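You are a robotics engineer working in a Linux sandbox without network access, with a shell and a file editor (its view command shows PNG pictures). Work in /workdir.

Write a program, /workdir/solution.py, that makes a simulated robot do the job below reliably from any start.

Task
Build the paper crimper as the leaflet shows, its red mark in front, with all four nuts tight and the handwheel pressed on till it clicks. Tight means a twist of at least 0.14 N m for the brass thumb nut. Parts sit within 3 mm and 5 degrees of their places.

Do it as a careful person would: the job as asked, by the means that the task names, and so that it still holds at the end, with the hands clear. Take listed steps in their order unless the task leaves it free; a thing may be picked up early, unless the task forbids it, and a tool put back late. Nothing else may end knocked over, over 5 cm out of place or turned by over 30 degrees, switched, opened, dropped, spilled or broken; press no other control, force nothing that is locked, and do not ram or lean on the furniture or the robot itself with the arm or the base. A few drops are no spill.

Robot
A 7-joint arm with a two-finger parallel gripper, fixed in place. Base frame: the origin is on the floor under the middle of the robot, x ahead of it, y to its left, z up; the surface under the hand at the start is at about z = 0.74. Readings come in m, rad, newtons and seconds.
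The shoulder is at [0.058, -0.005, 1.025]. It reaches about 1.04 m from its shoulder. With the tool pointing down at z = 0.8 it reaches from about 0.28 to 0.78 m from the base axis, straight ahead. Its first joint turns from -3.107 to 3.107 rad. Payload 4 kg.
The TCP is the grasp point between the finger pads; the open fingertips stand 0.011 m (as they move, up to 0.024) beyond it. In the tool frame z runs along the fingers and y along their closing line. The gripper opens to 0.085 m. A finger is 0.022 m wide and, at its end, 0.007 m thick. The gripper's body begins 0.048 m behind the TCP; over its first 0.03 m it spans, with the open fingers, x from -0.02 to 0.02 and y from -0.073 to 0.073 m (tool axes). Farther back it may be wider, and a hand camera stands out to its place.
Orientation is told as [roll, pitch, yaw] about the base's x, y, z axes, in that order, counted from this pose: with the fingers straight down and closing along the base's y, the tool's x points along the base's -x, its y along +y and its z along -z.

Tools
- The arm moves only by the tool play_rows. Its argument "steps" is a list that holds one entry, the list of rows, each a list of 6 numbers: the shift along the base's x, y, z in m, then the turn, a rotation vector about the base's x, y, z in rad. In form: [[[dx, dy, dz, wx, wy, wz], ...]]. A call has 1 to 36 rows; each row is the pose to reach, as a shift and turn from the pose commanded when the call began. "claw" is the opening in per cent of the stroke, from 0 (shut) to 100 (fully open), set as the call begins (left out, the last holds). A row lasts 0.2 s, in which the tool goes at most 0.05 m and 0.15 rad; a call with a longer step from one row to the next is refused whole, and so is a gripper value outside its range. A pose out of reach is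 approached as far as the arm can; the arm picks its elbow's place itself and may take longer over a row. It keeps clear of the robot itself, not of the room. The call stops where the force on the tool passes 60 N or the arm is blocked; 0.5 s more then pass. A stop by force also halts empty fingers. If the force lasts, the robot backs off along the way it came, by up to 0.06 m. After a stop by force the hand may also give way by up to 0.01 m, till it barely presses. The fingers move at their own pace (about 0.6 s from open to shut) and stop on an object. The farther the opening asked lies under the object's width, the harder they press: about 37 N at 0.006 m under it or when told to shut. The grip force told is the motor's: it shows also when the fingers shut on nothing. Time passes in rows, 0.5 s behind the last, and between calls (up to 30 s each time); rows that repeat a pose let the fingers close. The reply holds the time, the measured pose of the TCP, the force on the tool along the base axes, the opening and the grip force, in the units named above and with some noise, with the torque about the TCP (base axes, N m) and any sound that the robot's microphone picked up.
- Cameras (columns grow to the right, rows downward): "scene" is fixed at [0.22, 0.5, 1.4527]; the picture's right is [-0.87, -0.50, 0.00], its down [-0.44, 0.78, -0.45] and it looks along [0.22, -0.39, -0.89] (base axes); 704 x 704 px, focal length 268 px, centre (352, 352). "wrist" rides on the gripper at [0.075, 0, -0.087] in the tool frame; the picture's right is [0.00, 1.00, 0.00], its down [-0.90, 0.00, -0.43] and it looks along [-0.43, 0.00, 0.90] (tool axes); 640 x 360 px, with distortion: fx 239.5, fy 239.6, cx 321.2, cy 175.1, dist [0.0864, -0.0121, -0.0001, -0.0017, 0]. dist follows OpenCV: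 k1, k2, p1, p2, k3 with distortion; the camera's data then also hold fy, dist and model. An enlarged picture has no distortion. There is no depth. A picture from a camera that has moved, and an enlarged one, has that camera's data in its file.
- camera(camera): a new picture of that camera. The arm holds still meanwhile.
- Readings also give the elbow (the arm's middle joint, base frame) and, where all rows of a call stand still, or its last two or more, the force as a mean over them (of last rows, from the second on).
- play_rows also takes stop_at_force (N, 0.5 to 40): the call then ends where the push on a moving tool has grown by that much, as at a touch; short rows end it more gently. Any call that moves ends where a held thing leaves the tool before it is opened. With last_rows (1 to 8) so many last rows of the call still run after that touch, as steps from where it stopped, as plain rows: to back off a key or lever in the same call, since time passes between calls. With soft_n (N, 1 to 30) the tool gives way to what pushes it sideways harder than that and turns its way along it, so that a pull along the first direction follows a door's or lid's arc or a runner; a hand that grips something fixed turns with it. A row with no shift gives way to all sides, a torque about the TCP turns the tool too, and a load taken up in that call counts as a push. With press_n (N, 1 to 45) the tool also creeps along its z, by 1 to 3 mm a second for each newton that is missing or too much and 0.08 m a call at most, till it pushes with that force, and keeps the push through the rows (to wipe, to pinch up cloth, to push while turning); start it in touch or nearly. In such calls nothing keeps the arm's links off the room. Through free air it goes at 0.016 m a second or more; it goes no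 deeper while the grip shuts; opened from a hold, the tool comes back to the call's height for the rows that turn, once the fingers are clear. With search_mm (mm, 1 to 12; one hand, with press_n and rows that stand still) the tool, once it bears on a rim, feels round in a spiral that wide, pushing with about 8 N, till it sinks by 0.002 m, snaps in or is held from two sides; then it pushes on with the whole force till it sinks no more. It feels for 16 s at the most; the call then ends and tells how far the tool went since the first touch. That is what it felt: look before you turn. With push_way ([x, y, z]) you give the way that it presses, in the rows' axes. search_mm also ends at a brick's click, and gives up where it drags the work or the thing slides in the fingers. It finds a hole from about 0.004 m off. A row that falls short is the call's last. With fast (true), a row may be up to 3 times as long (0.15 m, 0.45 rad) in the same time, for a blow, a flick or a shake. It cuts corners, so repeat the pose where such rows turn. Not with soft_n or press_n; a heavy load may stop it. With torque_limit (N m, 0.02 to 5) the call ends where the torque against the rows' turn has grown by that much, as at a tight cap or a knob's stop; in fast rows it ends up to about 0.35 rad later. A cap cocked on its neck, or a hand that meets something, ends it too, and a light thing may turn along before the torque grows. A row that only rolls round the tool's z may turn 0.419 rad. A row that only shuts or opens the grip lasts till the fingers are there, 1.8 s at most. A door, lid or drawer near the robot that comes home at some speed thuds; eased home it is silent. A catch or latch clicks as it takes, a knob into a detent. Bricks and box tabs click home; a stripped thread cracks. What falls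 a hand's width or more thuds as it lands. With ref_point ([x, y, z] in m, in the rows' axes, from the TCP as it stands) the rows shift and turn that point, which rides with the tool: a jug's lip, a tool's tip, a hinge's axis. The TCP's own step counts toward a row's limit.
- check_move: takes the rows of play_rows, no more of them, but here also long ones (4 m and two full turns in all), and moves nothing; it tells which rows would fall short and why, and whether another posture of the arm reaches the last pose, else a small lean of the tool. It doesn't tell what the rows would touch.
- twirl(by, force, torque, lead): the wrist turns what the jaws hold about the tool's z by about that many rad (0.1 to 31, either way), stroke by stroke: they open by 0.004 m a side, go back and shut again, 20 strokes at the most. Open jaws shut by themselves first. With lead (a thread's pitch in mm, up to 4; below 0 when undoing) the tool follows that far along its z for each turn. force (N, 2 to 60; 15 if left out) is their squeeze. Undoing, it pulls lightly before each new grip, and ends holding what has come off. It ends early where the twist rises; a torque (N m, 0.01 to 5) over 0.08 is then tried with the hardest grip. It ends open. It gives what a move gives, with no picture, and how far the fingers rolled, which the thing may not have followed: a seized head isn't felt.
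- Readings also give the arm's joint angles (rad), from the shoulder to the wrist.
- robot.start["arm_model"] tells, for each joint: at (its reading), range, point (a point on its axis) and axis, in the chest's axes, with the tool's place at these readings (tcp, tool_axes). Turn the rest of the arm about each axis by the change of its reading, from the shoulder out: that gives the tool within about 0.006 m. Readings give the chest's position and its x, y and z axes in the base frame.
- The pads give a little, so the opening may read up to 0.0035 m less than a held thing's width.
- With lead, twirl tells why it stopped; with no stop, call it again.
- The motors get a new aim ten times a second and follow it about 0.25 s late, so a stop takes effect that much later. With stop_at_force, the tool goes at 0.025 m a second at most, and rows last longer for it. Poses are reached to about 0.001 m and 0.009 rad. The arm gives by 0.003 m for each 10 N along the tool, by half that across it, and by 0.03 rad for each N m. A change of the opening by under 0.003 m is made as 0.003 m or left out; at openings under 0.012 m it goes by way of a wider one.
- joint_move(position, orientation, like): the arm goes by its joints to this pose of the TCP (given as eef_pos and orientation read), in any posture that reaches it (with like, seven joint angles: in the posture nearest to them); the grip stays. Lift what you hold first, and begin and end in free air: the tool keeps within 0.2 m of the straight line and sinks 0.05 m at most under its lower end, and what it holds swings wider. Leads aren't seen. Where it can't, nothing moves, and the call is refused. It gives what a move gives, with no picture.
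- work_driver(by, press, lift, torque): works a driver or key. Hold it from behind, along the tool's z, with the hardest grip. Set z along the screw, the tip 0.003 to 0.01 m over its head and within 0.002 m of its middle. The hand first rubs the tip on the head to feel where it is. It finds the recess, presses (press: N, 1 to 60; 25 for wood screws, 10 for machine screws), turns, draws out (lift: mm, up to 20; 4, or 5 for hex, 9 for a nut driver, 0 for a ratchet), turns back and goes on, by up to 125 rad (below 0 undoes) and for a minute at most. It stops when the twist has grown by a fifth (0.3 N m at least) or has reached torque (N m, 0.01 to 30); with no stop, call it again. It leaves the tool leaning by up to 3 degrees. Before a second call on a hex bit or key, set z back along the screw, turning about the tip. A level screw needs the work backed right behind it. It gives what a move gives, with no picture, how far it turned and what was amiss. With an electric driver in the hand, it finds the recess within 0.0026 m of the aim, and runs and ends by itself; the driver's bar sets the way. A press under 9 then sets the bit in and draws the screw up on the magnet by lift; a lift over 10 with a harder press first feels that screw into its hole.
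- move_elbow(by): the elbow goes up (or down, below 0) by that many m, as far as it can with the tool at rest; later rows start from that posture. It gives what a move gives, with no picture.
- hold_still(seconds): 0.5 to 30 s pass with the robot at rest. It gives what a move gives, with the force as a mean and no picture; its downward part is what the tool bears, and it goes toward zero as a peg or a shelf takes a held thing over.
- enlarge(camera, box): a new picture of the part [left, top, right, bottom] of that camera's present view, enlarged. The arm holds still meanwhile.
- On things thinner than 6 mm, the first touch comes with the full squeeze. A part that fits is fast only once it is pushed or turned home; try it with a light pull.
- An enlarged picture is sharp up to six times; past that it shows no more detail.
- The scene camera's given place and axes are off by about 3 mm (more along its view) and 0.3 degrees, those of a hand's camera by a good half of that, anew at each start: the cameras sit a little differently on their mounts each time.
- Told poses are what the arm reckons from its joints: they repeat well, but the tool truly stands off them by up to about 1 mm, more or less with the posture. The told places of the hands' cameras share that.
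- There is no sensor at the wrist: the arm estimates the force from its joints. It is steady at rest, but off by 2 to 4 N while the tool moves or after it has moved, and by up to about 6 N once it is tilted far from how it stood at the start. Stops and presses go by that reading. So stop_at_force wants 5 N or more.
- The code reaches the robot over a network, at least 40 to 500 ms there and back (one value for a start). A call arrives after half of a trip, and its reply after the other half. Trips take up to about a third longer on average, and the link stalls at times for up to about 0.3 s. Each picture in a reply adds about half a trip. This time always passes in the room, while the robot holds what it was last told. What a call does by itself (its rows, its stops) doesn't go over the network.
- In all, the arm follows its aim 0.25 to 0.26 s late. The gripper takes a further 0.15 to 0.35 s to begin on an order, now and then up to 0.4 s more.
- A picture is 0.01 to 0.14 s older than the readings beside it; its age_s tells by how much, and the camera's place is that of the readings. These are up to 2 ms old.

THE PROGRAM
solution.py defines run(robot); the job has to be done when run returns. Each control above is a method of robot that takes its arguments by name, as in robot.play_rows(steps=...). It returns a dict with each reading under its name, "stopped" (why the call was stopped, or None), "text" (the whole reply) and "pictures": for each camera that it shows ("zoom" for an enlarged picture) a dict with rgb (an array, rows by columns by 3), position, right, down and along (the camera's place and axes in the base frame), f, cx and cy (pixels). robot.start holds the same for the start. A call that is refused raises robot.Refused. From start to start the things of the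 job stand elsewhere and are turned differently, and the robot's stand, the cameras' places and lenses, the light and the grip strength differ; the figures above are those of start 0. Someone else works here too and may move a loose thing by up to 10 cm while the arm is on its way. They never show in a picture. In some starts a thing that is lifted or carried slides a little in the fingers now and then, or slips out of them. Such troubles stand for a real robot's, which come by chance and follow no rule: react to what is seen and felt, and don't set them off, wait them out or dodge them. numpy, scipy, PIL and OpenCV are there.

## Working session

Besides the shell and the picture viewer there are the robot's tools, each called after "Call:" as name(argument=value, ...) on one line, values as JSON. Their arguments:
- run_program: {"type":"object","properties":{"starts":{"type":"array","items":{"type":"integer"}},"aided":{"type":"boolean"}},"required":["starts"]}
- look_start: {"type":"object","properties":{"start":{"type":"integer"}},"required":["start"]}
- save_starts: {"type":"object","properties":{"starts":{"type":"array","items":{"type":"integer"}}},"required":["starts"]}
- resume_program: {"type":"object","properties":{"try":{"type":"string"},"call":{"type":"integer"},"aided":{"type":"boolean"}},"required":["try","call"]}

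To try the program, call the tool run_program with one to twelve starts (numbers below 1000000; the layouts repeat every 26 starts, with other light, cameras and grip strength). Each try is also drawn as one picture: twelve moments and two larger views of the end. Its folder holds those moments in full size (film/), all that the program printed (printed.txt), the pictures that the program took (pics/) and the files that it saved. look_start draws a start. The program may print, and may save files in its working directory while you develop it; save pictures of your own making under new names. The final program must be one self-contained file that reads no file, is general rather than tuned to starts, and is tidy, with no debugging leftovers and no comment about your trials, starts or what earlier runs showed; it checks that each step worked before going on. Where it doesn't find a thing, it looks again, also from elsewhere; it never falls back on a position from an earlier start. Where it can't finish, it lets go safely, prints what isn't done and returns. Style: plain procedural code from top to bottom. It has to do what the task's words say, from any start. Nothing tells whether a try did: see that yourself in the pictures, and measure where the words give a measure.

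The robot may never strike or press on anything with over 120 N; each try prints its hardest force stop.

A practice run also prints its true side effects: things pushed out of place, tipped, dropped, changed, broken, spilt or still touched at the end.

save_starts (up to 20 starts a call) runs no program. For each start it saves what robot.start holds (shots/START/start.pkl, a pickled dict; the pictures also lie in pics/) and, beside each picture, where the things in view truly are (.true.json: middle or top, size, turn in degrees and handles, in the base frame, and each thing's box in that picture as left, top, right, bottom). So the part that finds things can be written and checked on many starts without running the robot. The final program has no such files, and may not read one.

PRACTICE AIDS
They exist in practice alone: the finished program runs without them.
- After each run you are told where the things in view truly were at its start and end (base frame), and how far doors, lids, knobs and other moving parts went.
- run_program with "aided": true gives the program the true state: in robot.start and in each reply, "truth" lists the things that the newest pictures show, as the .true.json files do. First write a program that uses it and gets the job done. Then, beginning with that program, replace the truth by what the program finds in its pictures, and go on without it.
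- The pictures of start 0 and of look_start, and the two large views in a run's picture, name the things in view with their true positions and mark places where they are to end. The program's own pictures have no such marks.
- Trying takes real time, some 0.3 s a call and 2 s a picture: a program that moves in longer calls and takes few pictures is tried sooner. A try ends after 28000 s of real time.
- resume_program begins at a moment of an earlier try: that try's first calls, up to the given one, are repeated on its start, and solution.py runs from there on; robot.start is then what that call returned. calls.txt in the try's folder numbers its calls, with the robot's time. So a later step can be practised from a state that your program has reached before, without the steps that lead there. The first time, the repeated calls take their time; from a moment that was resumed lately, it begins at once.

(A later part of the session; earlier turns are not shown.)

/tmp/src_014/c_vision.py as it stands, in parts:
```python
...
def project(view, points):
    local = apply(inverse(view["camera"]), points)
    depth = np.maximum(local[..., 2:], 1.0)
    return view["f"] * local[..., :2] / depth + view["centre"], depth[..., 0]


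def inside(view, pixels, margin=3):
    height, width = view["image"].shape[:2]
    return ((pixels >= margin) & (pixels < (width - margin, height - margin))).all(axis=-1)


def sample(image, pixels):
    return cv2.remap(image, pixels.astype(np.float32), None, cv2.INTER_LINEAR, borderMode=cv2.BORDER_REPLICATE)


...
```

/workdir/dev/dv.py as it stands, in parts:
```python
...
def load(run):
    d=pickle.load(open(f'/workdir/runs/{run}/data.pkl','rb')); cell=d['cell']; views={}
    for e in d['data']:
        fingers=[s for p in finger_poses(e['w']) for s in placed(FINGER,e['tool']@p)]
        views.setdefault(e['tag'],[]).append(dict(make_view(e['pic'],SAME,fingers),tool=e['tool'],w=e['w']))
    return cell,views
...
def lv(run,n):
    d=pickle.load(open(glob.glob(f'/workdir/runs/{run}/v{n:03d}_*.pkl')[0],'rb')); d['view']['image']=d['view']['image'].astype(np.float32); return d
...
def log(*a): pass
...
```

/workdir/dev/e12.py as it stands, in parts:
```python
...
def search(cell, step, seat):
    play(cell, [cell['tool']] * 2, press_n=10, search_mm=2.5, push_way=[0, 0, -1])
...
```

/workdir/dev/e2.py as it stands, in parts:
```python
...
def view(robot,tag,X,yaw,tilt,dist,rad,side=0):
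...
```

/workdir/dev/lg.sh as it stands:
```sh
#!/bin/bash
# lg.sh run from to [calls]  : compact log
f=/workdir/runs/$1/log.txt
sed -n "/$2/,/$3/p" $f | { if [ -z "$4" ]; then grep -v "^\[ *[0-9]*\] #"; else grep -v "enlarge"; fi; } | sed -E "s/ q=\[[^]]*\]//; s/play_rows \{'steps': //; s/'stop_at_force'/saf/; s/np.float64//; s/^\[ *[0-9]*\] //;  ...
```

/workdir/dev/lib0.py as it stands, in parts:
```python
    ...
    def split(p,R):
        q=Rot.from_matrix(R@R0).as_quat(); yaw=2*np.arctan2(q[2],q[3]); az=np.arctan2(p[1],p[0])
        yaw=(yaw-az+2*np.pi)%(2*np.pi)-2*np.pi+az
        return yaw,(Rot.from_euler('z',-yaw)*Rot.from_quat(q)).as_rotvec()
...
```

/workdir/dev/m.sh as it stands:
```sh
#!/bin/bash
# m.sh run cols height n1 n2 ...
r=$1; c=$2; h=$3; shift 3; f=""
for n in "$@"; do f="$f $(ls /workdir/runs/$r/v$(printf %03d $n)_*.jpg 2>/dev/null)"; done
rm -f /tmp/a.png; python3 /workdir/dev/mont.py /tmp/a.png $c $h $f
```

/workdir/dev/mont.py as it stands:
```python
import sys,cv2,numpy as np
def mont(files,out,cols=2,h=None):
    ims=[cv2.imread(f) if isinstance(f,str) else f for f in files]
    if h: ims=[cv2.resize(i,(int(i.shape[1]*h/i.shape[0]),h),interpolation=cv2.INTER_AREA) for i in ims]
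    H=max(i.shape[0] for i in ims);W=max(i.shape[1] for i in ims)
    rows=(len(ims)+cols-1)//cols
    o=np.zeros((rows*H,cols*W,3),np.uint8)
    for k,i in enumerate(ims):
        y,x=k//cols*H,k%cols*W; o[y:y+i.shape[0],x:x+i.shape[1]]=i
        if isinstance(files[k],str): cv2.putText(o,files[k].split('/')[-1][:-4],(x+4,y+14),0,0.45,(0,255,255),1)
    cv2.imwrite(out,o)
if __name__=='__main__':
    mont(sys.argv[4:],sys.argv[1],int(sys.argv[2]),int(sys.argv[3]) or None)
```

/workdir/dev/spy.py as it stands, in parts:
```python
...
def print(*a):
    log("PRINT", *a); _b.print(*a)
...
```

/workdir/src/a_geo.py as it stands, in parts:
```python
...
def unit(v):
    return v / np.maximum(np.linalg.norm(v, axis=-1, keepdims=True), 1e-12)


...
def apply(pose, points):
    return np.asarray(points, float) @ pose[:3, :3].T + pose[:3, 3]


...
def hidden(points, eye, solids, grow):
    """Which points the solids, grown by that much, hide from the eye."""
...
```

View /tmp/a.png

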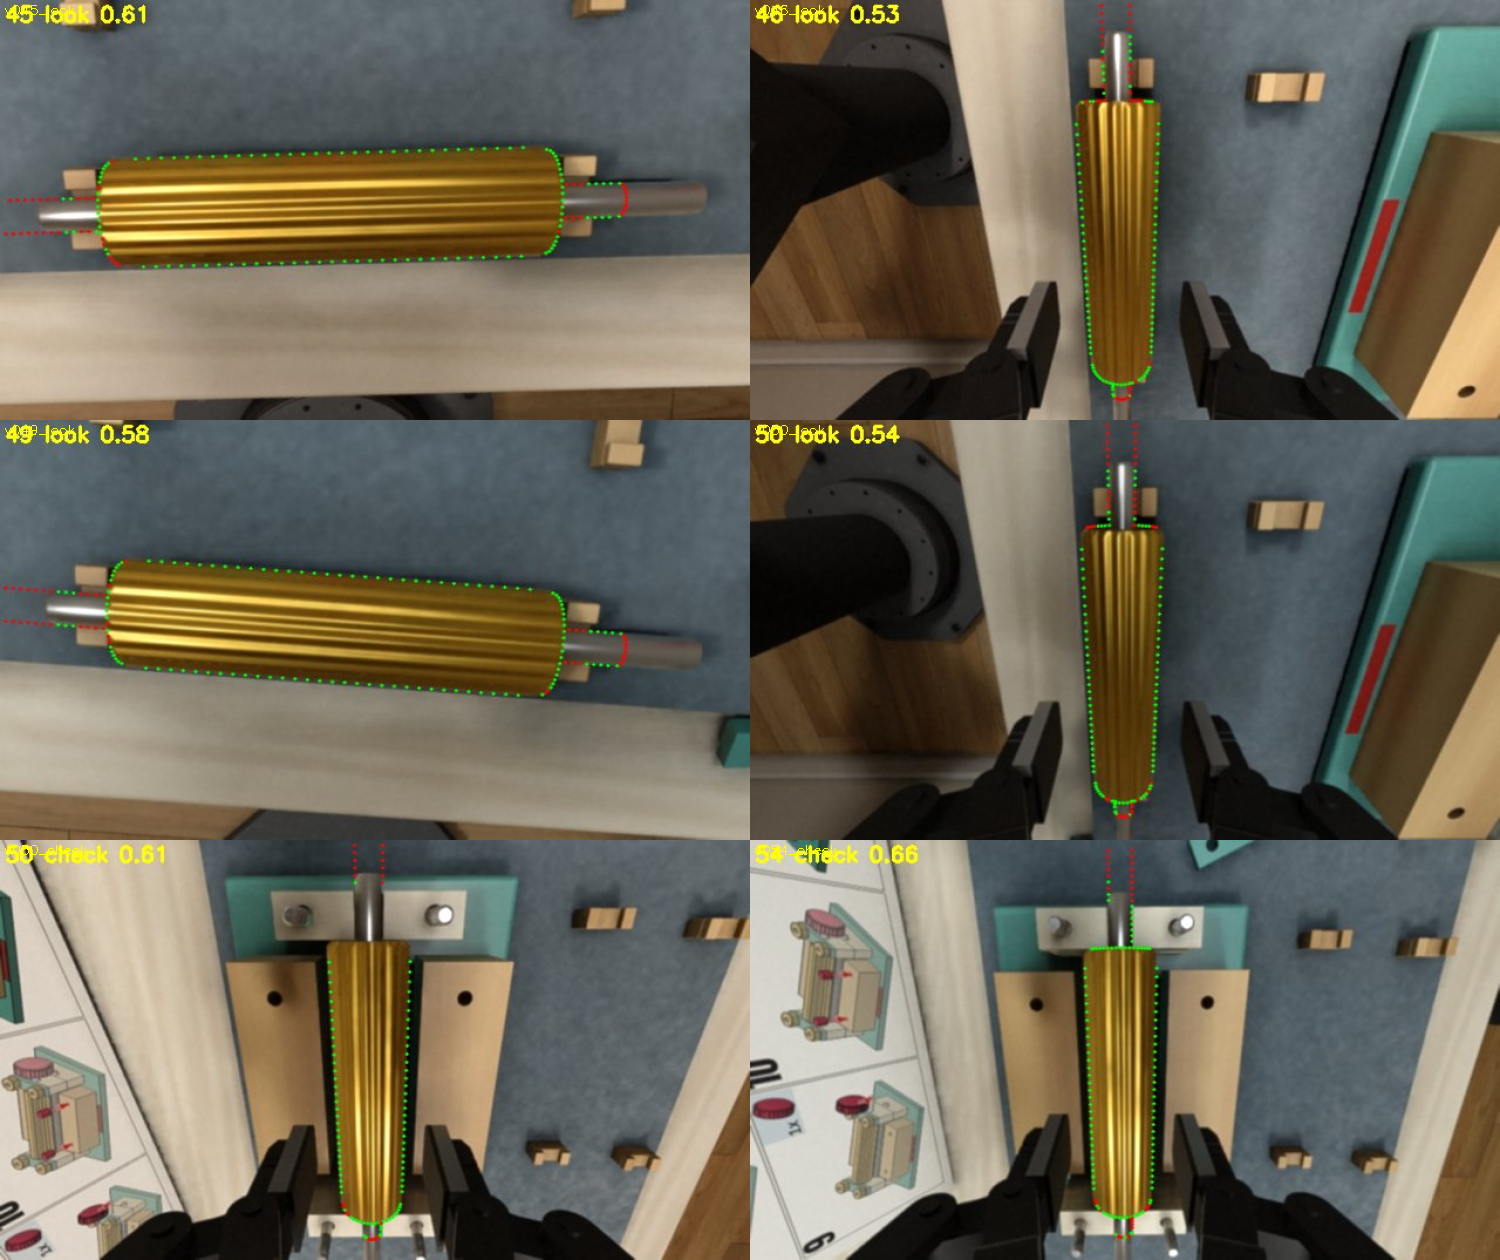

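View /tmp/b.png

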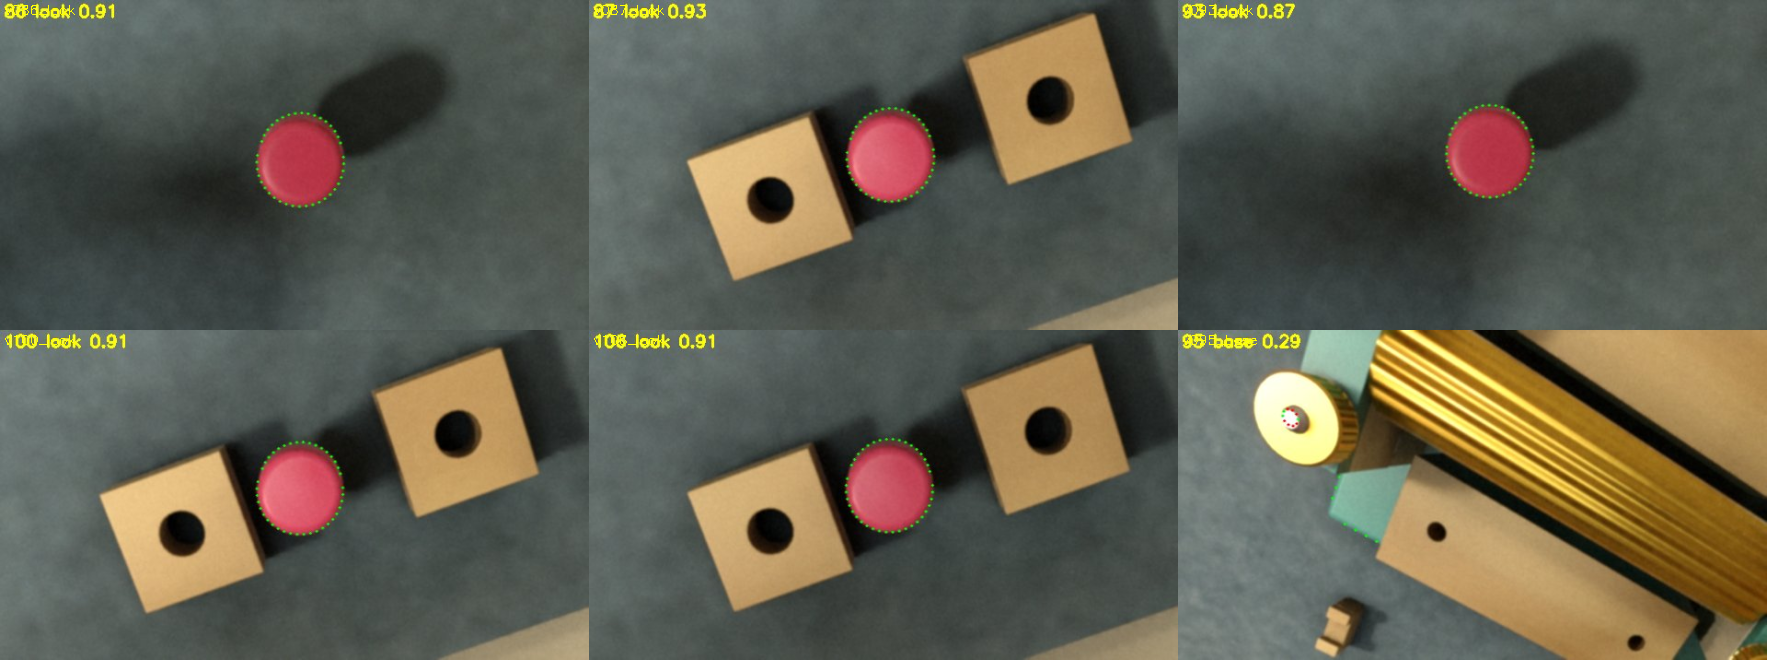

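```bash
cd /workdir; python3 - <<'E'
import re,glob,numpy as np
np.set_printoptions(precision=2,suppress=True,linewidth=200)
for f in sorted(glob.glob('runs/01[5-8]_start*/log.txt')):
    rows=[(int(m.group(1)),np.array(eval(m.group(2)))) for l in open(f) for m in [re.search(r'#(\d+) .* q=(\[[^]]*\])',l)] if m]
    if not rows: continue
    q=np.array([r[1] for r in rows])
    print(f[5:-8],'min',q.min(0),'max',q.max(0),'first neg q6',next((n for n,x in rows if x[5]<0),None), 'oor',sum('out of reach' in l for l in open(f)))
E
grep -h "peg stand\|stand" shots/8/pics/000_scene.true.json | head; python3 - <<'E'
import json
for t in json.load(open('/workdir/shots/8/pics/000_scene.true.json'))['things']:
    if 'peg' in t['name']: print(t)
E
```

```text
015_start4 min [ 0.7   0.3  -0.02  1.18 -0.22  0.56 -1.03] max [1.43 0.81 0.26 2.11 0.06 1.2  0.14] first neg q6 None oor 0
016_start4 min [ 0.73  0.3  -0.02  1.18 -0.22  0.56 -1.05] max [1.45 0.81 0.27 2.11 0.06 1.2  0.15] first neg q6 None oor 0
017_start4 min [ 0.67  0.3  -0.07  1.17 -0.21  0.56 -1.05] max [1.44 0.91 0.27 2.11 0.07 1.21 0.15] first neg q6 None oor 0
018_start10 min [ 0.13  0.39 -0.55  0.2  -0.86  0.45 -2.42] max [1.7  1.43 0.77 1.95 0.46 1.7  1.54] first neg q6 None oor 0
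018_start11 min [ 0.16  0.28 -0.83  0.33 -0.41  0.58 -2.74] max [1.31 1.3  0.5  2.04 0.56 1.59 1.51] first neg q6 None oor 0
018_start13 min [ 0.01  0.27 -0.78  0.18 -0.58  0.31 -2.51] max [1.68 1.34 0.96 2.04 0.71 1.68 1.62] first neg q6 None oor 0
018_start14 min [-0.05  0.3  -2.19  0.5  -2.64 -2.06 -1.64] max [1.32 1.56 0.09 2.37 0.81 1.57 3.07] first neg q6 199 oor 30
018_start15 min [ 0.08  0.37 -0.43  0.2  -0.64  0.65 -2.48] max [1.64 1.35 0.88 1.91 0.31 1.7  1.74] first neg q6 None oor 0
018_start16 min [ 0.32  0.29 -0.32  0.2  -0.64  0.5  -2.81] max [1.66 1.29 1.06 2.08 0.27 1.67 1.67] first neg q6 None oor 0
018_start4 min [-0.5   0.15 -1.16  0.35 -0.76  0.49 -2.45] max [1.78 1.3  0.87 2.19 0.7  1.65 2.18] first neg q6 None oor 0
018_start5 min [ 0.02  0.27 -0.84  0.35 -0.41  0.59 -2.79] max [1.3  1.31 0.49 2.04 0.72 1.67 1.54] first neg q6 None oor 0
018_start7 min [ 0.3   0.15 -0.36  0.18 -0.96  0.41 -2.5 ] max [1.69 1.4  1.02 2.21 0.31 1.74 1.96] first neg q6 None oor 0
018_start8 min [-0.53  0.18 -1.29  0.35 -0.47  0.54 -2.94] max [1.33 1.34 0.57 2.19 1.07 1.98 1.24] first neg q6 None oor 0
{'name': 'paper guide peg', 'centre': [0.424, 0.217, 0.761], 'size': [0.014, 0.014, 0.026], 'yaw': -174.0, 'tilt': 0, 'foot_top_z': [0.748, 0.774], 'box': [315, 309, 320, 317]}
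{'name': 'paper guide peg', 'centre': [0.585, 0.344, 0.761], 'size': [0.014, 0.014, 0.026], 'yaw': 77.0, 'tilt': 0, 'foot_top_z': [0.748, 0.774], 'box': [254, 357, 262, 365]}
```

```bash
cd /workdir; grep "#" runs/018_start14/log.txt | grep -v enlarge | python3 -c "
import sys,re
for l in sys.stdin:
    m=re.search(r'#(\d+) (\w+).*p=(\[[^]]*\]) o=(\[[^]]*\]).* q=(\[[^]]*\])',l)
    if m and 186<=int(m.group(1))<=216: print(*m.groups())
"; W=200 dev/lg.sh 018_start14 "===== upper right" "===== gold"; python3 - <<'E'
import pickle
s=pickle.load(open('/workdir/shots/14/start.pkl','rb')); 
import pprint; pprint.pprint(s['arm_model'])
E
```

```text
186 play_rows [229.6 504.8 764.2] [  0.    0.2 -90. ] [1.031, 0.892, -0.367, 1.525, 0.4, 0.798, 0.017]
187 play_rows [229.5 505.5 793.7] [  0.    0.2 -90. ] [1.023, 0.845, -0.386, 1.51, 0.38, 0.859, 0.031]
188 play_rows [229.7 504.8 885. ] [  0.    0.3 -90. ] [0.997, 0.716, -0.435, 1.426, 0.321, 1.065, 0.08]
189 play_rows [214.1 482.  887.2] [   0.     9.8 -113.9] [1.061, 0.548, -0.312, 1.721, 0.279, 0.744, -0.356]
191 play_rows [228.1 471.2 887.8] [ -1.5 -47.6  91.7] [0.777, 0.51, -0.25, 2.335, -2.442, 0.51, -0.117]
192 play_rows [228.2 470.6 795.6] [ -2.4 -47.8  92.4] [0.904, 0.806, -0.086, 2.372, -2.615, 0.831, 0.133]
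194 play_rows [228.9 481.9 783. ] [  0.6 -50.2  89.5] [0.888, 0.881, -0.096, 2.346, -2.606, 0.904, 0.129]
195 play_rows [227.6 499.5 769.6] [ -0.2 -50.   90.6] [0.923, 0.918, -0.096, 2.293, -2.632, 0.89, 0.133]
196 play_rows [227.3 501.4 767.7] [ -0.4 -50.5  90.8] [0.927, 0.93, -0.094, 2.292, -2.637, 0.908, 0.14]
197 play_rows [227.4 501.3 767.8] [ -0.4 -50.5  90.8] [0.927, 0.93, -0.094, 2.292, -2.635, 0.908, 0.14]
198 play_rows [227.3 501.1 782.7] [ -0.4 -50.4  90.8] [0.922, 0.883, -0.101, 2.299, -2.627, 0.871, 0.119]
199 play_rows [219.5 518.7 890.7] [ -0.1  39.7 150. ] [1.272, 1.066, -0.771, 1.098, -2.042, -1.798, 0.599]
200 play_rows [219.  518.8 796. ] [ -0.1  39.6 150. ] [1.281, 1.199, -0.73, 1.143, -1.998, -1.67, 0.497]
202 play_rows [218.6 518.8 779.5] [  0.5  39.6 150.3] [1.285, 1.227, -0.723, 1.134, -1.993, -1.655, 0.492]
203 play_rows [218.5 519.1 777.5] [ -0.2  39.5 149.8] [1.285, 1.227, -0.721, 1.143, -1.988, -1.646, 0.48]
204 play_rows [218.5 519.2 777.5] [ -0.2  39.5 149.8] [1.285, 1.227, -0.721, 1.143, -1.988, -1.646, 0.48]
205 play_rows [202.7 527.7 798.7] [ -0.1  39.5 149.9] [1.318, 1.21, -0.731, 1.096, -2.009, -1.693, 0.503]
206 play_rows [203.2 527.9 887.7] [ -0.2  39.4 149.9] [1.314, 1.084, -0.759, 1.054, -2.053, -1.808, 0.599]
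207 play_rows [214.2 481.4 887.2] [  -0.1   10.2 -113.9] [0.559, 0.981, -1.365, 1.714, -1.99, -1.223, 2.114]
209 play_rows [228.2 514.  884.9] [   0.2    0.  -120.2] [0.695, 1.07, -1.297, 1.372, -2.119, -1.435, 2.227]
210 play_rows [228.2 513.5 824.9] [   0.2   -0.1 -120.2] [0.696, 1.145, -1.239, 1.438, -2.051, -1.332, 2.182]
212 play_rows [228.4 513.8 808.9] [  -0.3   -0.1 -120.2] [0.693, 1.169, -1.227, 1.449, -2.033, -1.304, 2.176]
213 play_rows [228.2 512.1 790.7] [   0.2   -0.1 -120.2] [0.7, 1.19, -1.203, 1.466, -2.009, -1.278, 2.157]
214 play_rows [227.6 512.8 787.6] [   0.2   -0.1 -120.2] [0.703, 1.194, -1.199, 1.464, -2.004, -1.272, 2.155]
215 play_rows [227.6 512.7 787.7] [   0.1    0.4 -120.2] [0.7, 1.19, -1.199, 1.477, -1.997, -1.264, 2.147]
216 play_rows [228.4 513.2 803.1] [   0.1    0.4 -120.2] [0.696, 1.169, -1.213, 1.466, -2.018, -1.285, 2.159]
===== upper right block
v035 look [224.02 393.54 746.77] rpy [90. 0. -25.5] 0.85 moved [-0.09 -0.08 -0. ]
plan {'width': 70, 'cost': (5.05), 'gap': 14, 'release': 8, 'direct': False}
v036 look [223.91 393.14 746.77] rpy [90. 0. -25.6] 0.63 moved [-0.12 -0.4 0.01]
v037 grip [229.6 512.19 775.13] rpy [90.3 -0. 0.2] 0.71 #4 change [0.12 -0.04 -0.49 0.02 -0.1 -0.13]
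v038 look [228.65 513.67 756.34] rpy [87.8 -1.4 0.5] 0.82 moved [0. 0.19 0.94]
plan {'width': 70, 'cost': (21.14), 'gap': 14, 'release': 8, 'direct': False}
v039 look [227.75 515.18 756.2 ] rpy [90.2 0. 0.4] 0.77 moved [-0.9 1.51 -0.14]
v040 grip [229.15 512.83 782.95] rpy [0. -0.1 59.9] 0.87 #0 change [0.38 -0.03 -0.04 -0.18 0.09 0.13]
v041 look [228.18 513.68 762.77] rpy [0. 0. 59.8] 0.71 moved [-0.56 0.41 -1.23]
plan {'width': 16, 'cost': (3.40), 'gap': 14, 'release': 8, 'direct': True}
v042 look [227.98 512.88 762.77] rpy [-0. -0. 59.8] 0.69 moved [-0.2 -0.8 0. ]
v043 base [486.79 466.11 761.33] rpy [0. 0. -44.8] 0.49 change [0.37 -0.11 -0.04 0. -0. -0.04]
v044 grip [538.92 413.26 878.26] rpy [0.1 0.3 45.1] 0.60 #4 change [0.29 -0. -1.04 0.08 -0.17 -0.02]
lined up [-0.45 -0.16 55.59]
left 0.78 [0.72 0.24 0.78] [-0.3 -1.2 0.6]
v045 check [540.35 413.29 809.8 ] rpy [0.1 -0.5 45.2] 0.68 left 0.5 off [0.35 0.04 0.47 0.44 -0.26 0.06] [0.68 0.41 0.12 0.14 0.17 0.01 0.14 0.15 0.05 0.02 0.05 0.05 0.04 0.06 -0. 0.06 0.07 0.07 0.1 ]
CHECKPOINT 7 call 230
===== gold rollerTraceback (most recent call last):
  File "<stdin>", line 2, in <module>
FileNotFoundError: [Errno 2] No such file or directory: '/workdir/shots/14/start.pkl'
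```

```bash
cd /workdir; cat dev/stat.py; python3 - <<'E'
import re,glob,collections
d=collections.defaultdict(list)
for f in sorted(glob.glob('/workdir/runs/01[0-8]_start*/log.txt')):
    for l in open(f):
        m=re.search(r"v(\d+) check \[\('([a-z ]*)'.*?\)\] ([-\d.]+) left ([-\d.]+)",l)
        if m: d[m.group(2)].append((float(m.group(3)),float(m.group(4)),f.split('/')[-2].replace('_start','/')+':'+m.group(1)))
for k,v in d.items():
    v.sort(); print(k,len(v),[x for x in v if 0.12<x[0]<0.62], 'n0',sum(x[0]<=0.12 for x in v))
E
```

```text
import sys,re,glob,collections
import numpy as np
np.set_printoptions(precision=2,suppress=True,linewidth=200)
S=collections.defaultdict(list); notes=[]
for f in sorted(sum([glob.glob(f'/workdir/runs/{r}*/log.txt') for r in sys.argv[1:]],[])):
    run=f.split('/')[-2]; step=''; lefts=0
    for l in open(f):
        l=l[9:].strip()
        if l.startswith('====='): step=l[6:]; lefts=0
        kind=re.sub(r'lower |upper |left |right |front |rear ','',step)
        m=re.match(r"v(\d+) (\w+) .*\)\] (-?[\d.]+) (.*)",l)
        if m:
            n,tag,sc,rest=m.groups(); sc=float(sc)
            S[tag,kind].append((sc,run[-2:].strip('t')+':'+n))
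            v=re.search(r'(change|off|moved) \[([^]]*)\]',rest); v=np.array(v.group(2).split(),float) if v else None
            if tag=='grip' and (np.abs(v[:3]).max()>1.5 or np.abs(v[3:]).max()>3): notes.append(f'{run} {step} v{n} grip {sc} {v}')
            if tag in('base','anchor') and np.abs(v[:3]).max()>1.2: notes.append(f'{run} {step} v{n} {tag} {sc} {v}')
            if tag=='check' and kind!='nut' and sc>0.2 and (np.abs(v[:3]).max()>1.5): notes.append(f'{run} {step} v{n} check {sc} {v}')
        if l.startswith('left '):
            lefts+=1; x=float(l.split()[1]); S['left',kind].append((x,run[-2:]))
            if lefts>1 or (x>1.5 and kind!='nut') or x<-2.2: notes.append(f'{run} {step} {re.sub(" +"," ",l)[:10]} #{lefts}')
        if l.startswith('plan {'):
            c=float(re.search(r'float64\(([\d.]+)',l).group(1))
            if c>13 or 'False' in l: notes.append(f'{run} {step} plan {c:.0f} {"setdown" if "False" in l else ""}')
for k in sorted(S):
    v=sorted(S[k]); print(f'{k[0]:7s}{k[1]:14s} n={len(v):3d} med {np.median([a for a,_ in v]):.2f} max {v[-1][0]:.2f} low',' '.join(f'{a:.2f}({b})' for a,b in v[:4]))
last=None
for n in notes:
    if n!=last: print(n)
    last=n
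thumb nut 115 [(0.34, 2.4, '014/4:089'), (0.49, -0.4, '018/16:066'), (0.58, -0.8, '014/3:103')] n0 3
guide peg 56 [(0.23, -0.3, '018/7:099'), (0.33, -0.2, '018/5:099')] n0 36
handwheel 61 [(0.16, -0.1, '018/13:196'), (0.2, -0.2, '018/13:197'), (0.22, -0.3, '018/13:198'), (0.33, -0.5, '014/2:090'), (0.37, -0.3, '018/8:085'), (0.4, -0.3, '014/4:102'), (0.4, -0.2, '018/7:085'), (0.41, -0.4, '018/16:085'), (0.42, -0.3, '013/0:025'), (0.44, -0.4, '014/1:092'), (0.48, -0.3, '018/11:085'), (0.49, -0.1, '018/5:085'), (0.55, -0.3, '014/3:110')] n0 48
bearing block 86 [(0.15, 0.0, '018/15:044'), (0.26, -0.1, '018/15:035'), (0.27, -0.0, '018/13:131'), (0.29, -0.1, '018/15:045')] n0 25
silver roller 15 [(0.51, 0.1, '018/8:016'), (0.54, -0.3, '018/14:017'), (0.54, -0.2, '018/11:016'), (0.58, -0.3, '014/5:016'), (0.61, -0.3, '018/4:016'), (0.61, 2.8, '014/1:016')] n0 0
feed table 39 [] n0 9
gold roller 14 [(0.56, 2.6, '018/15:051'), (0.61, -0.4, '018/4:050')] n0 0
bearing cap 49 [(0.22, 5.2, '018/13:147'), (0.35, -1.5, '018/15:063'), (0.4, 1.1, '018/15:068'), (0.43, -1.0, '018/13:150'), (0.44, -0.6, '014/3:054'), (0.55, 0.0, '018/11:054'), (0.56, -0.3, '018/5:054'), (0.6, 0.1, '014/5:050'), (0.61, -0.8, '018/4:060')] n0 21
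```

```bash
cd /workdir; cat > /tmp/t1.py <<'E'
exec(open('/workdir/dev/dv.py').read())
import re
def shaft_shows(view, pose, screens=()):
    eye = view["camera"][:3, 3]
    axis = apply(pose, np.arange(92, SHAFT_END - 3, 2)[:, None] * Z)
    points = axis + np.array([-8, -2, 2, 8])[:, None, None] * unit(np.cross(pose[:3, 2], axis - eye))
    pixels = project(view, points)[0]
    seen = inside(view, pixels).all(axis=0) & ~hidden(axis, eye, view["screens"] + list(screens), 2)
    colours = np.log(sample(view["image"], pixels) + 10)
    steps = np.linalg.norm(colours[[0, 3]] - colours[1:3].mean(axis=0), axis=2).min(axis=0)
    return np.median(steps[seen]) if seen.sum() > 3 else None
for f in sorted(glob.glob('/workdir/runs/01[0-8]_start*/log.txt')):
    run=f.split('/')[-2]
    for l in open(f):
        m=re.search(r"v(\d+) (look|check) \[\('gold",l)
        if m and glob.glob(f'/workdir/runs/{run}/v{m.group(1)}_*.pkl'):
            d=lv(run,int(m.group(1))); P=d['items'][0][1]
            a,b=shaft_shows(d['view'],P,d['screens']),shaft_shows(d['view'],P@OVERTURNED,d['screens'])
            print(run,m.group(1),m.group(2),a and round(a,2),b and round(b,2))
E
python3 /tmp/t1.py; du -sh runs; df -h /workdir | tail -1
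```

```text
014_start1 046 look 0.25 0.02
014_start1 047 look 0.45 None
014_start1 051 check 0.24 None
014_start2 044 look 0.3 0.02
014_start2 045 look 0.53 None
014_start2 049 check 0.28 None
014_start3 039 look 0.02 0.35
014_start3 040 look 0.71 None
014_start3 041 look 0.02 0.35
014_start3 042 look 0.71 0.04
014_start3 043 look 0.35 0.02
014_start3 044 look 0.72 None
014_start3 048 check 0.35 None
014_start4 054 look 0.28 0.01
014_start4 055 look 0.37 None
014_start4 059 check 0.23 None
014_start5 039 look 0.28 0.02
014_start5 040 look 0.47 None
014_start5 044 check 0.31 None
018_start10 049 look 0.02 0.3
018_start10 050 look 0.04 0.44
018_start10 054 check 0.03 0.26
018_start11 039 look 0.29 0.02
018_start11 040 look 0.46 None
018_start11 044 check 0.23 None
018_start13 132 look 0.35 0.02
018_start13 133 look 0.71 None
018_start13 137 check 0.38 None
018_start14 046 look 0.31 0.03
018_start15 046 look 0.26 0.03
018_start15 047 look 0.3 None
018_start15 051 check 0.24 None
018_start16 039 look 0.26 0.02
018_start16 040 look 0.62 None
018_start16 044 check 0.3 None
018_start4 045 look 0.02 0.26
018_start4 046 look None 0.43
018_start4 050 check None 0.39
018_start5 039 look 0.27 0.02
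018_start5 040 look 0.49 None
018_start5 044 check 0.31 None
018_start7 039 look 0.29 0.02
018_start7 040 look 0.57 None
018_start7 044 check 0.23 None
018_start8 039 look 0.29 0.02
018_start8 040 look 0.67 None
018_start8 044 check 0.35 None
4.4G	runs
/dev/vda        252G  6.2G   75G   8% /
```

```bash
cd /workdir; W=330 dev/lg.sh 018_start13 "===== rear left nut" "===== front right nut" | grep -v "^ \|refind\|look\|plan" ; python3 - <<'E'
import re,glob
for f in sorted(glob.glob('/workdir/runs/018_start*/log.txt')):
    tot=[];cur=0
    for l in open(f):
        if '=====' in l and cur: tot.append(round(cur,1)); cur=0
        if l[9:].startswith('twirl'):
            m=re.search(r'rolled[^\d]*([\d.]+)',l) or re.search(r'([\d.]+) rad',l)
            if m: cur+=float(m.group(1))
    print(f[-20:-8],tot)
E
```

```text
===== rear left nut
v166 base [481.49 461.71 757.65] rpy [-0. 0. -46.6] 0.78 change [0.04 -0.13 0.06 0. 0. 0.07]
v167 grip [448.23 533.1 862.61] rpy [0. -0. -46.5] 0.63 #2 change [0.9 -0.02 0.28 0.02 -0.04 0. ]
lined up [-0.41 -0.64 15.53]
left 6.12 [0.12 0.39 6.13] [1.6 -3.5 1.8]
v168 check [448.04 532.47 842.05] rpy [0.1 0.1 -46.7] 0.84 left 6.9 off [0.59 -0.24 6.9 0.16 -0.03 -0.06] [0.15 0.61 0.84 0.76 0.04]
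twirl None ['fingers rolled: 7.80', 'strokes: 4'] off [1.15 -0.51 -0.89]
twirl None ['fingers rolled: 7.80', 'strokes: 4'] off [0.65 -0.01 -0.69]
twirl the twist at the wrist rose to the torque asked for ['fingers rolled: 5.21', 'strokes: 4', 'stopped: the twist at the wrist rose to the torque asked for'] off [0.55 0.09 -0.89]
v169 check [447.65 533.06 838.81] rpy [0.1 0.1 -46.6] 0.90 left 3.7 off [0.2 0.35 3.65 0.11 -0.01 0.02] [0.25 0.9 0.87 0.11 0.14]
PRINT TROUBLE 11 the rear left nut is not tight
CHECKPOINT 11t1024 call 1024
v172 check [447.91 532.44 840.2 ] rpy [0.1 0.2 -46.6] 0.91 left 5.1 off [0.17 -0.61 5.13 0.22 -0. -0.03] [0.64 0.89 0.91 0.05 0.21]
twirl None ['fingers rolled: 7.80', 'strokes: 4'] off [-0.34 -0.25 -0.71]
twirl None ['fingers rolled: 7.80', 'strokes: 4'] off [0.36 -0.05 -1.01]
twirl the twist at the wrist rose to the torque asked for ['fingers rolled: 0.38', 'strokes: 2', 'stopped: the twist at the wrist rose to the torque asked for'] off [0.36 -0.05 0.29]
v173 check [448.23 532.84 836.7 ] rpy [-0.3 0.1 -46.6] 0.83 left 1.6 off [0.49 -0.21 1.62 -0.16 0.25 -0.05] [0.75 0.83 0.19 0.07 0.14]
CHECKPOINT 12 call 1040
===== front right nut
/018_start10 [37.9, 37.7, 37.6, 37.5]
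/018_start11 [37.5, 38.0, 37.9, 37.9]
/018_start13 [37.6, 36.8, 37.6, 37.6]
/018_start14 []
/018_start15 [37.5, 37.6, 37.5, 37.5]
/018_start16 [37.5, 37.6, 37.6, 37.9]
s/018_start4 [37.6, 37.6, 37.6, 38.0]
s/018_start5 [37.6, 37.6, 37.9, 37.9]
s/018_start7 [38.0, 37.9, 37.6, 37.5]
s/018_start8 [37.9, 37.6, 38.0, 37.6]
```

```bash
cd /workdir; python3 dev/stat.py 018 | grep "^grip\| grip "; W=200 dev/lg.sh 018_start15 "===== upper left" "===== gold"; dev/m.sh 018_start15 3 330 29 30 31 38 39 40
```

```text
grip   block          n= 69 med 0.69 max 0.87 low 0.15(15:039) 0.19(4:039) 0.38(15:040) 0.41(13:056)
grip   cap            n= 18 med 0.64 max 0.70 low 0.47(7:048) 0.55(13:141) 0.56(11:048) 0.60(10:063)
grip   feed table     n= 41 med 0.77 max 0.88 low 0.62(14:021) 0.63(14:027) 0.66(15:020) 0.68(8:020)
grip   gold roller    n= 18 med 0.70 max 0.86 low 0.63(8:043) 0.64(4:048) 0.65(10:053) 0.65(11:042)
grip   handwheel      n=159 med 0.51 max 0.60 low 0.42(15:143) 0.43(10:147) 0.43(10:223) 0.43(15:167)
grip   nut            n= 36 med 0.71 max 0.78 low 0.43(10:074) 0.52(10:080) 0.55(8:058) 0.57(13:183)
grip   peg            n= 22 med 0.62 max 0.75 low 0.51(13:208) 0.55(5:097) 0.55(7:091) 0.56(5:098)
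grip   silver roller  n= 20 med 0.55 max 0.76 low 0.43(13:106) 0.47(8:014) 0.48(4:014) 0.49(10:014)
018_start10 gold roller v052 grip 0.71 [ 3.21  0.08  0.21  0.   -1.38 -0.03]
018_start10 rear right nut v086 grip 0.62 [ 0.55  0.03 -1.92 -0.01 -0.32 -0.  ]
018_start13 lower left block v027 grip 0.42 [-1.64  0.03  4.07  0.04 -0.74 -0.05]
018_start13 lower right block v055 grip 0.5 [ 0.48  0.01 -0.07  0.03 -3.69 -0.05]
018_start13 lower right block v101 grip 0.56 [-0.64 -0.03  3.29 -0.02  0.9  -0.  ]
018_start13 left cap v141 grip 0.55 [-0.2   0.02  4.08  0.02 -1.5  -0.02]
018_start13 rear right nut v183 grip 0.57 [-0.27 -0.    1.52  0.01 -0.57  0.  ]
018_start15 lower right block v009 grip 0.61 [-1.94 -0.05  3.65 -0.03  0.85  0.03]
018_start15 front feed table v020 grip 0.66 [-0.16  0.    2.77 -0.   -0.38  0.03]
018_start15 upper right block v039 grip 0.15 [-0.09  0.1   2.74  0.23  8.13 -0.32]
018_start15 upper right block v040 grip 0.38 [-0.93 -0.13  4.53  0.25 -7.63 -0.01]
018_start15 gold roller v049 grip 0.68 [ 2.81  0.   -0.32 -0.   -0.68  0.06]
018_start15 front right nut v084 grip 0.65 [-1.   -0.02  4.45  0.02 -0.99  0.  ]
018_start4 upper right block v036 grip 0.66 [-1.28  0.17 11.6   0.01  4.53  0.01]
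018_start4 rear right nut v082 grip 0.72 [ 0.11  0.08 -1.87 -0.02 -0.08 -0.  ]
018_start5 lower left block v004 grip 0.68 [-0.49 -0.08  1.69 -0.32  0.    0.09]
018_start5 rear right nut v076 grip 0.71 [-0.65  0.01  1.52 -0.01  0.17  0.  ]
===== upper left block
v029 look [462.83 605.6 762.67] rpy [-0. -0. 122.2] 0.88 moved [0.16 -0.64 0. ]
plan {'width': 16, 'cost': (4.95), 'gap': 14, 'release': 8, 'direct': True}
v030 look [463.17 605.65 762.67] rpy [0. -0. 122.2] 0.91 moved [0.34 0.05 -0. ]
PRINT TROUBLE 5 the bearing block slipped out of the fingers
CHECKPOINT 5t158 call 158
v031 refind [557.85 465.93 761.12] rpy [0. -0. -44.9] 0.40 [0.4] change [0.13 -0.29 -0.1 0. -0. -0. ]
v032 refind [557.85 465.93 761.12] rpy [0. -0. -44.9] 0.40 [0.4] change [0.13 -0.29 -0.1 0. -0. -0. ]
v033 check [504.91 518.97 809.03] rpy [0. 0.2 45.3] 0.07 left -0.1 off [0.18 0.09 -0.09 -0.15 0.2 0.16] [0.07 0.01 0.02 -0.05 -0.06 -0.07 -0.08 -0.05 -0.04 -0.03 -0.04 -0.07 -0.06 -0.07 -0.08 -0.08 -0
v034 check [505.14 519.03 809.02] rpy [0.5 0.3 44.9] 0.12 left -0.1 off [0.41 0.15 -0.1 0.11 0.55 -0.2 ] [0.12 0.05 0.04 0.02 0.01 0.01 0.02 0.03 0.02 0.05 0.04 0.02 0.03 0.02 0.04 0.05 0.03 0.01 -0.0
v035 check [504.94 519.42 809.07] rpy [-0.2 0.4 44.8] 0.26 left -0.1 off [0.21 0.55 -0.05 -0.43 0.16 -0.24] [0.26 0.1 0.04 0.01 -0.03 -0.02 -0.05 -0.05 0. 0.01 -0.04 0.01 -0.01 -0.02 -0.01 -0.05 -0.04
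CHECKPOINT 6 call 168
===== upper right block
v036 look [301.75 684.79 762.67] rpy [0. -0. -19.5] 0.80 moved [0.31 -0.23 0. ]
plan {'width': 70, 'cost': (5.72), 'gap': 14, 'release': 8, 'direct': True}
v037 look [301.69 684.14 762.67] rpy [-0. -0. -19.5] 0.77 moved [-0.06 -0.66 -0. ]
v038 base [557.51 466.04 761.64] rpy [0. -0. -44.9] 0.61 change [-0.35 0.11 0.52 -0. -0. 0.04]
v039 grip [610.62 412.96 876.08] rpy [8. 0.4 -134.6] 0.15 #1 change [-0.09 0.1 2.74 0.23 8.13 -0.32]
PRINT TROUBLE 6 the bearing block sits askew in the fingers
CHECKPOINT 6t182 call 182
v040 grip [302.1 683.38 778.1 ] rpy [-3.7 0.1 -19.2] 0.38 #3 change [-0.93 -0.13 4.53 0.25 -7.63 -0.01]
v041 refind [557.83 465.99 761.54] rpy [0. -0. -44.9] 0.37 [0.37] change [0.32 -0.04 -0.1 0. -0. -0. ]
v042 refind [557.83 465.99 761.54] rpy [0. -0. -44.9] 0.37 [0.37] change [0.32 -0.04 -0.1 0. -0. -0. ]
v043 check [610.93 413.31 809.44] rpy [-0.1 0.2 45.2] 0.10 left -0.1 off [-0. 0.27 -0.1 -0.24 0.05 0.16] [0.1 0.08 0.05 0.08 -0.04 -0.03 -0.05 -0.07 -0.02 -0.05 -0.04 -0.05 -0.05 -0.07 -0.06 -0.06 -0.
v044 check [611.13 413.44 809.58] rpy [-0.1 0.3 45.3] 0.15 left 0.0 off [0.2 0.4 0.03 -0.31 0.18 0.18] [0.15 0.07 0.09 0.07 0.07 -0.01 0.02 0.05 0.05 0.09 0.05 0.02 -0. -0. -0.02 0.02 0.02 -0.01 -0.02
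v045 check [610.87 413.47 809.48] rpy [-0.3 0.2 45. ] 0.29 left -0.1 off [-0.06 0.43 -0.07 -0.38 -0.1 -0.05] [0.29 0.19 0.18 0.17 0.16 0.15 0.15 0.09 0.04 0.07 0.06 0.03 0.03 0.05 0.03 0.01 0.02 0.04 
CHECKPOINT 7 call 201
===== gold roller
```

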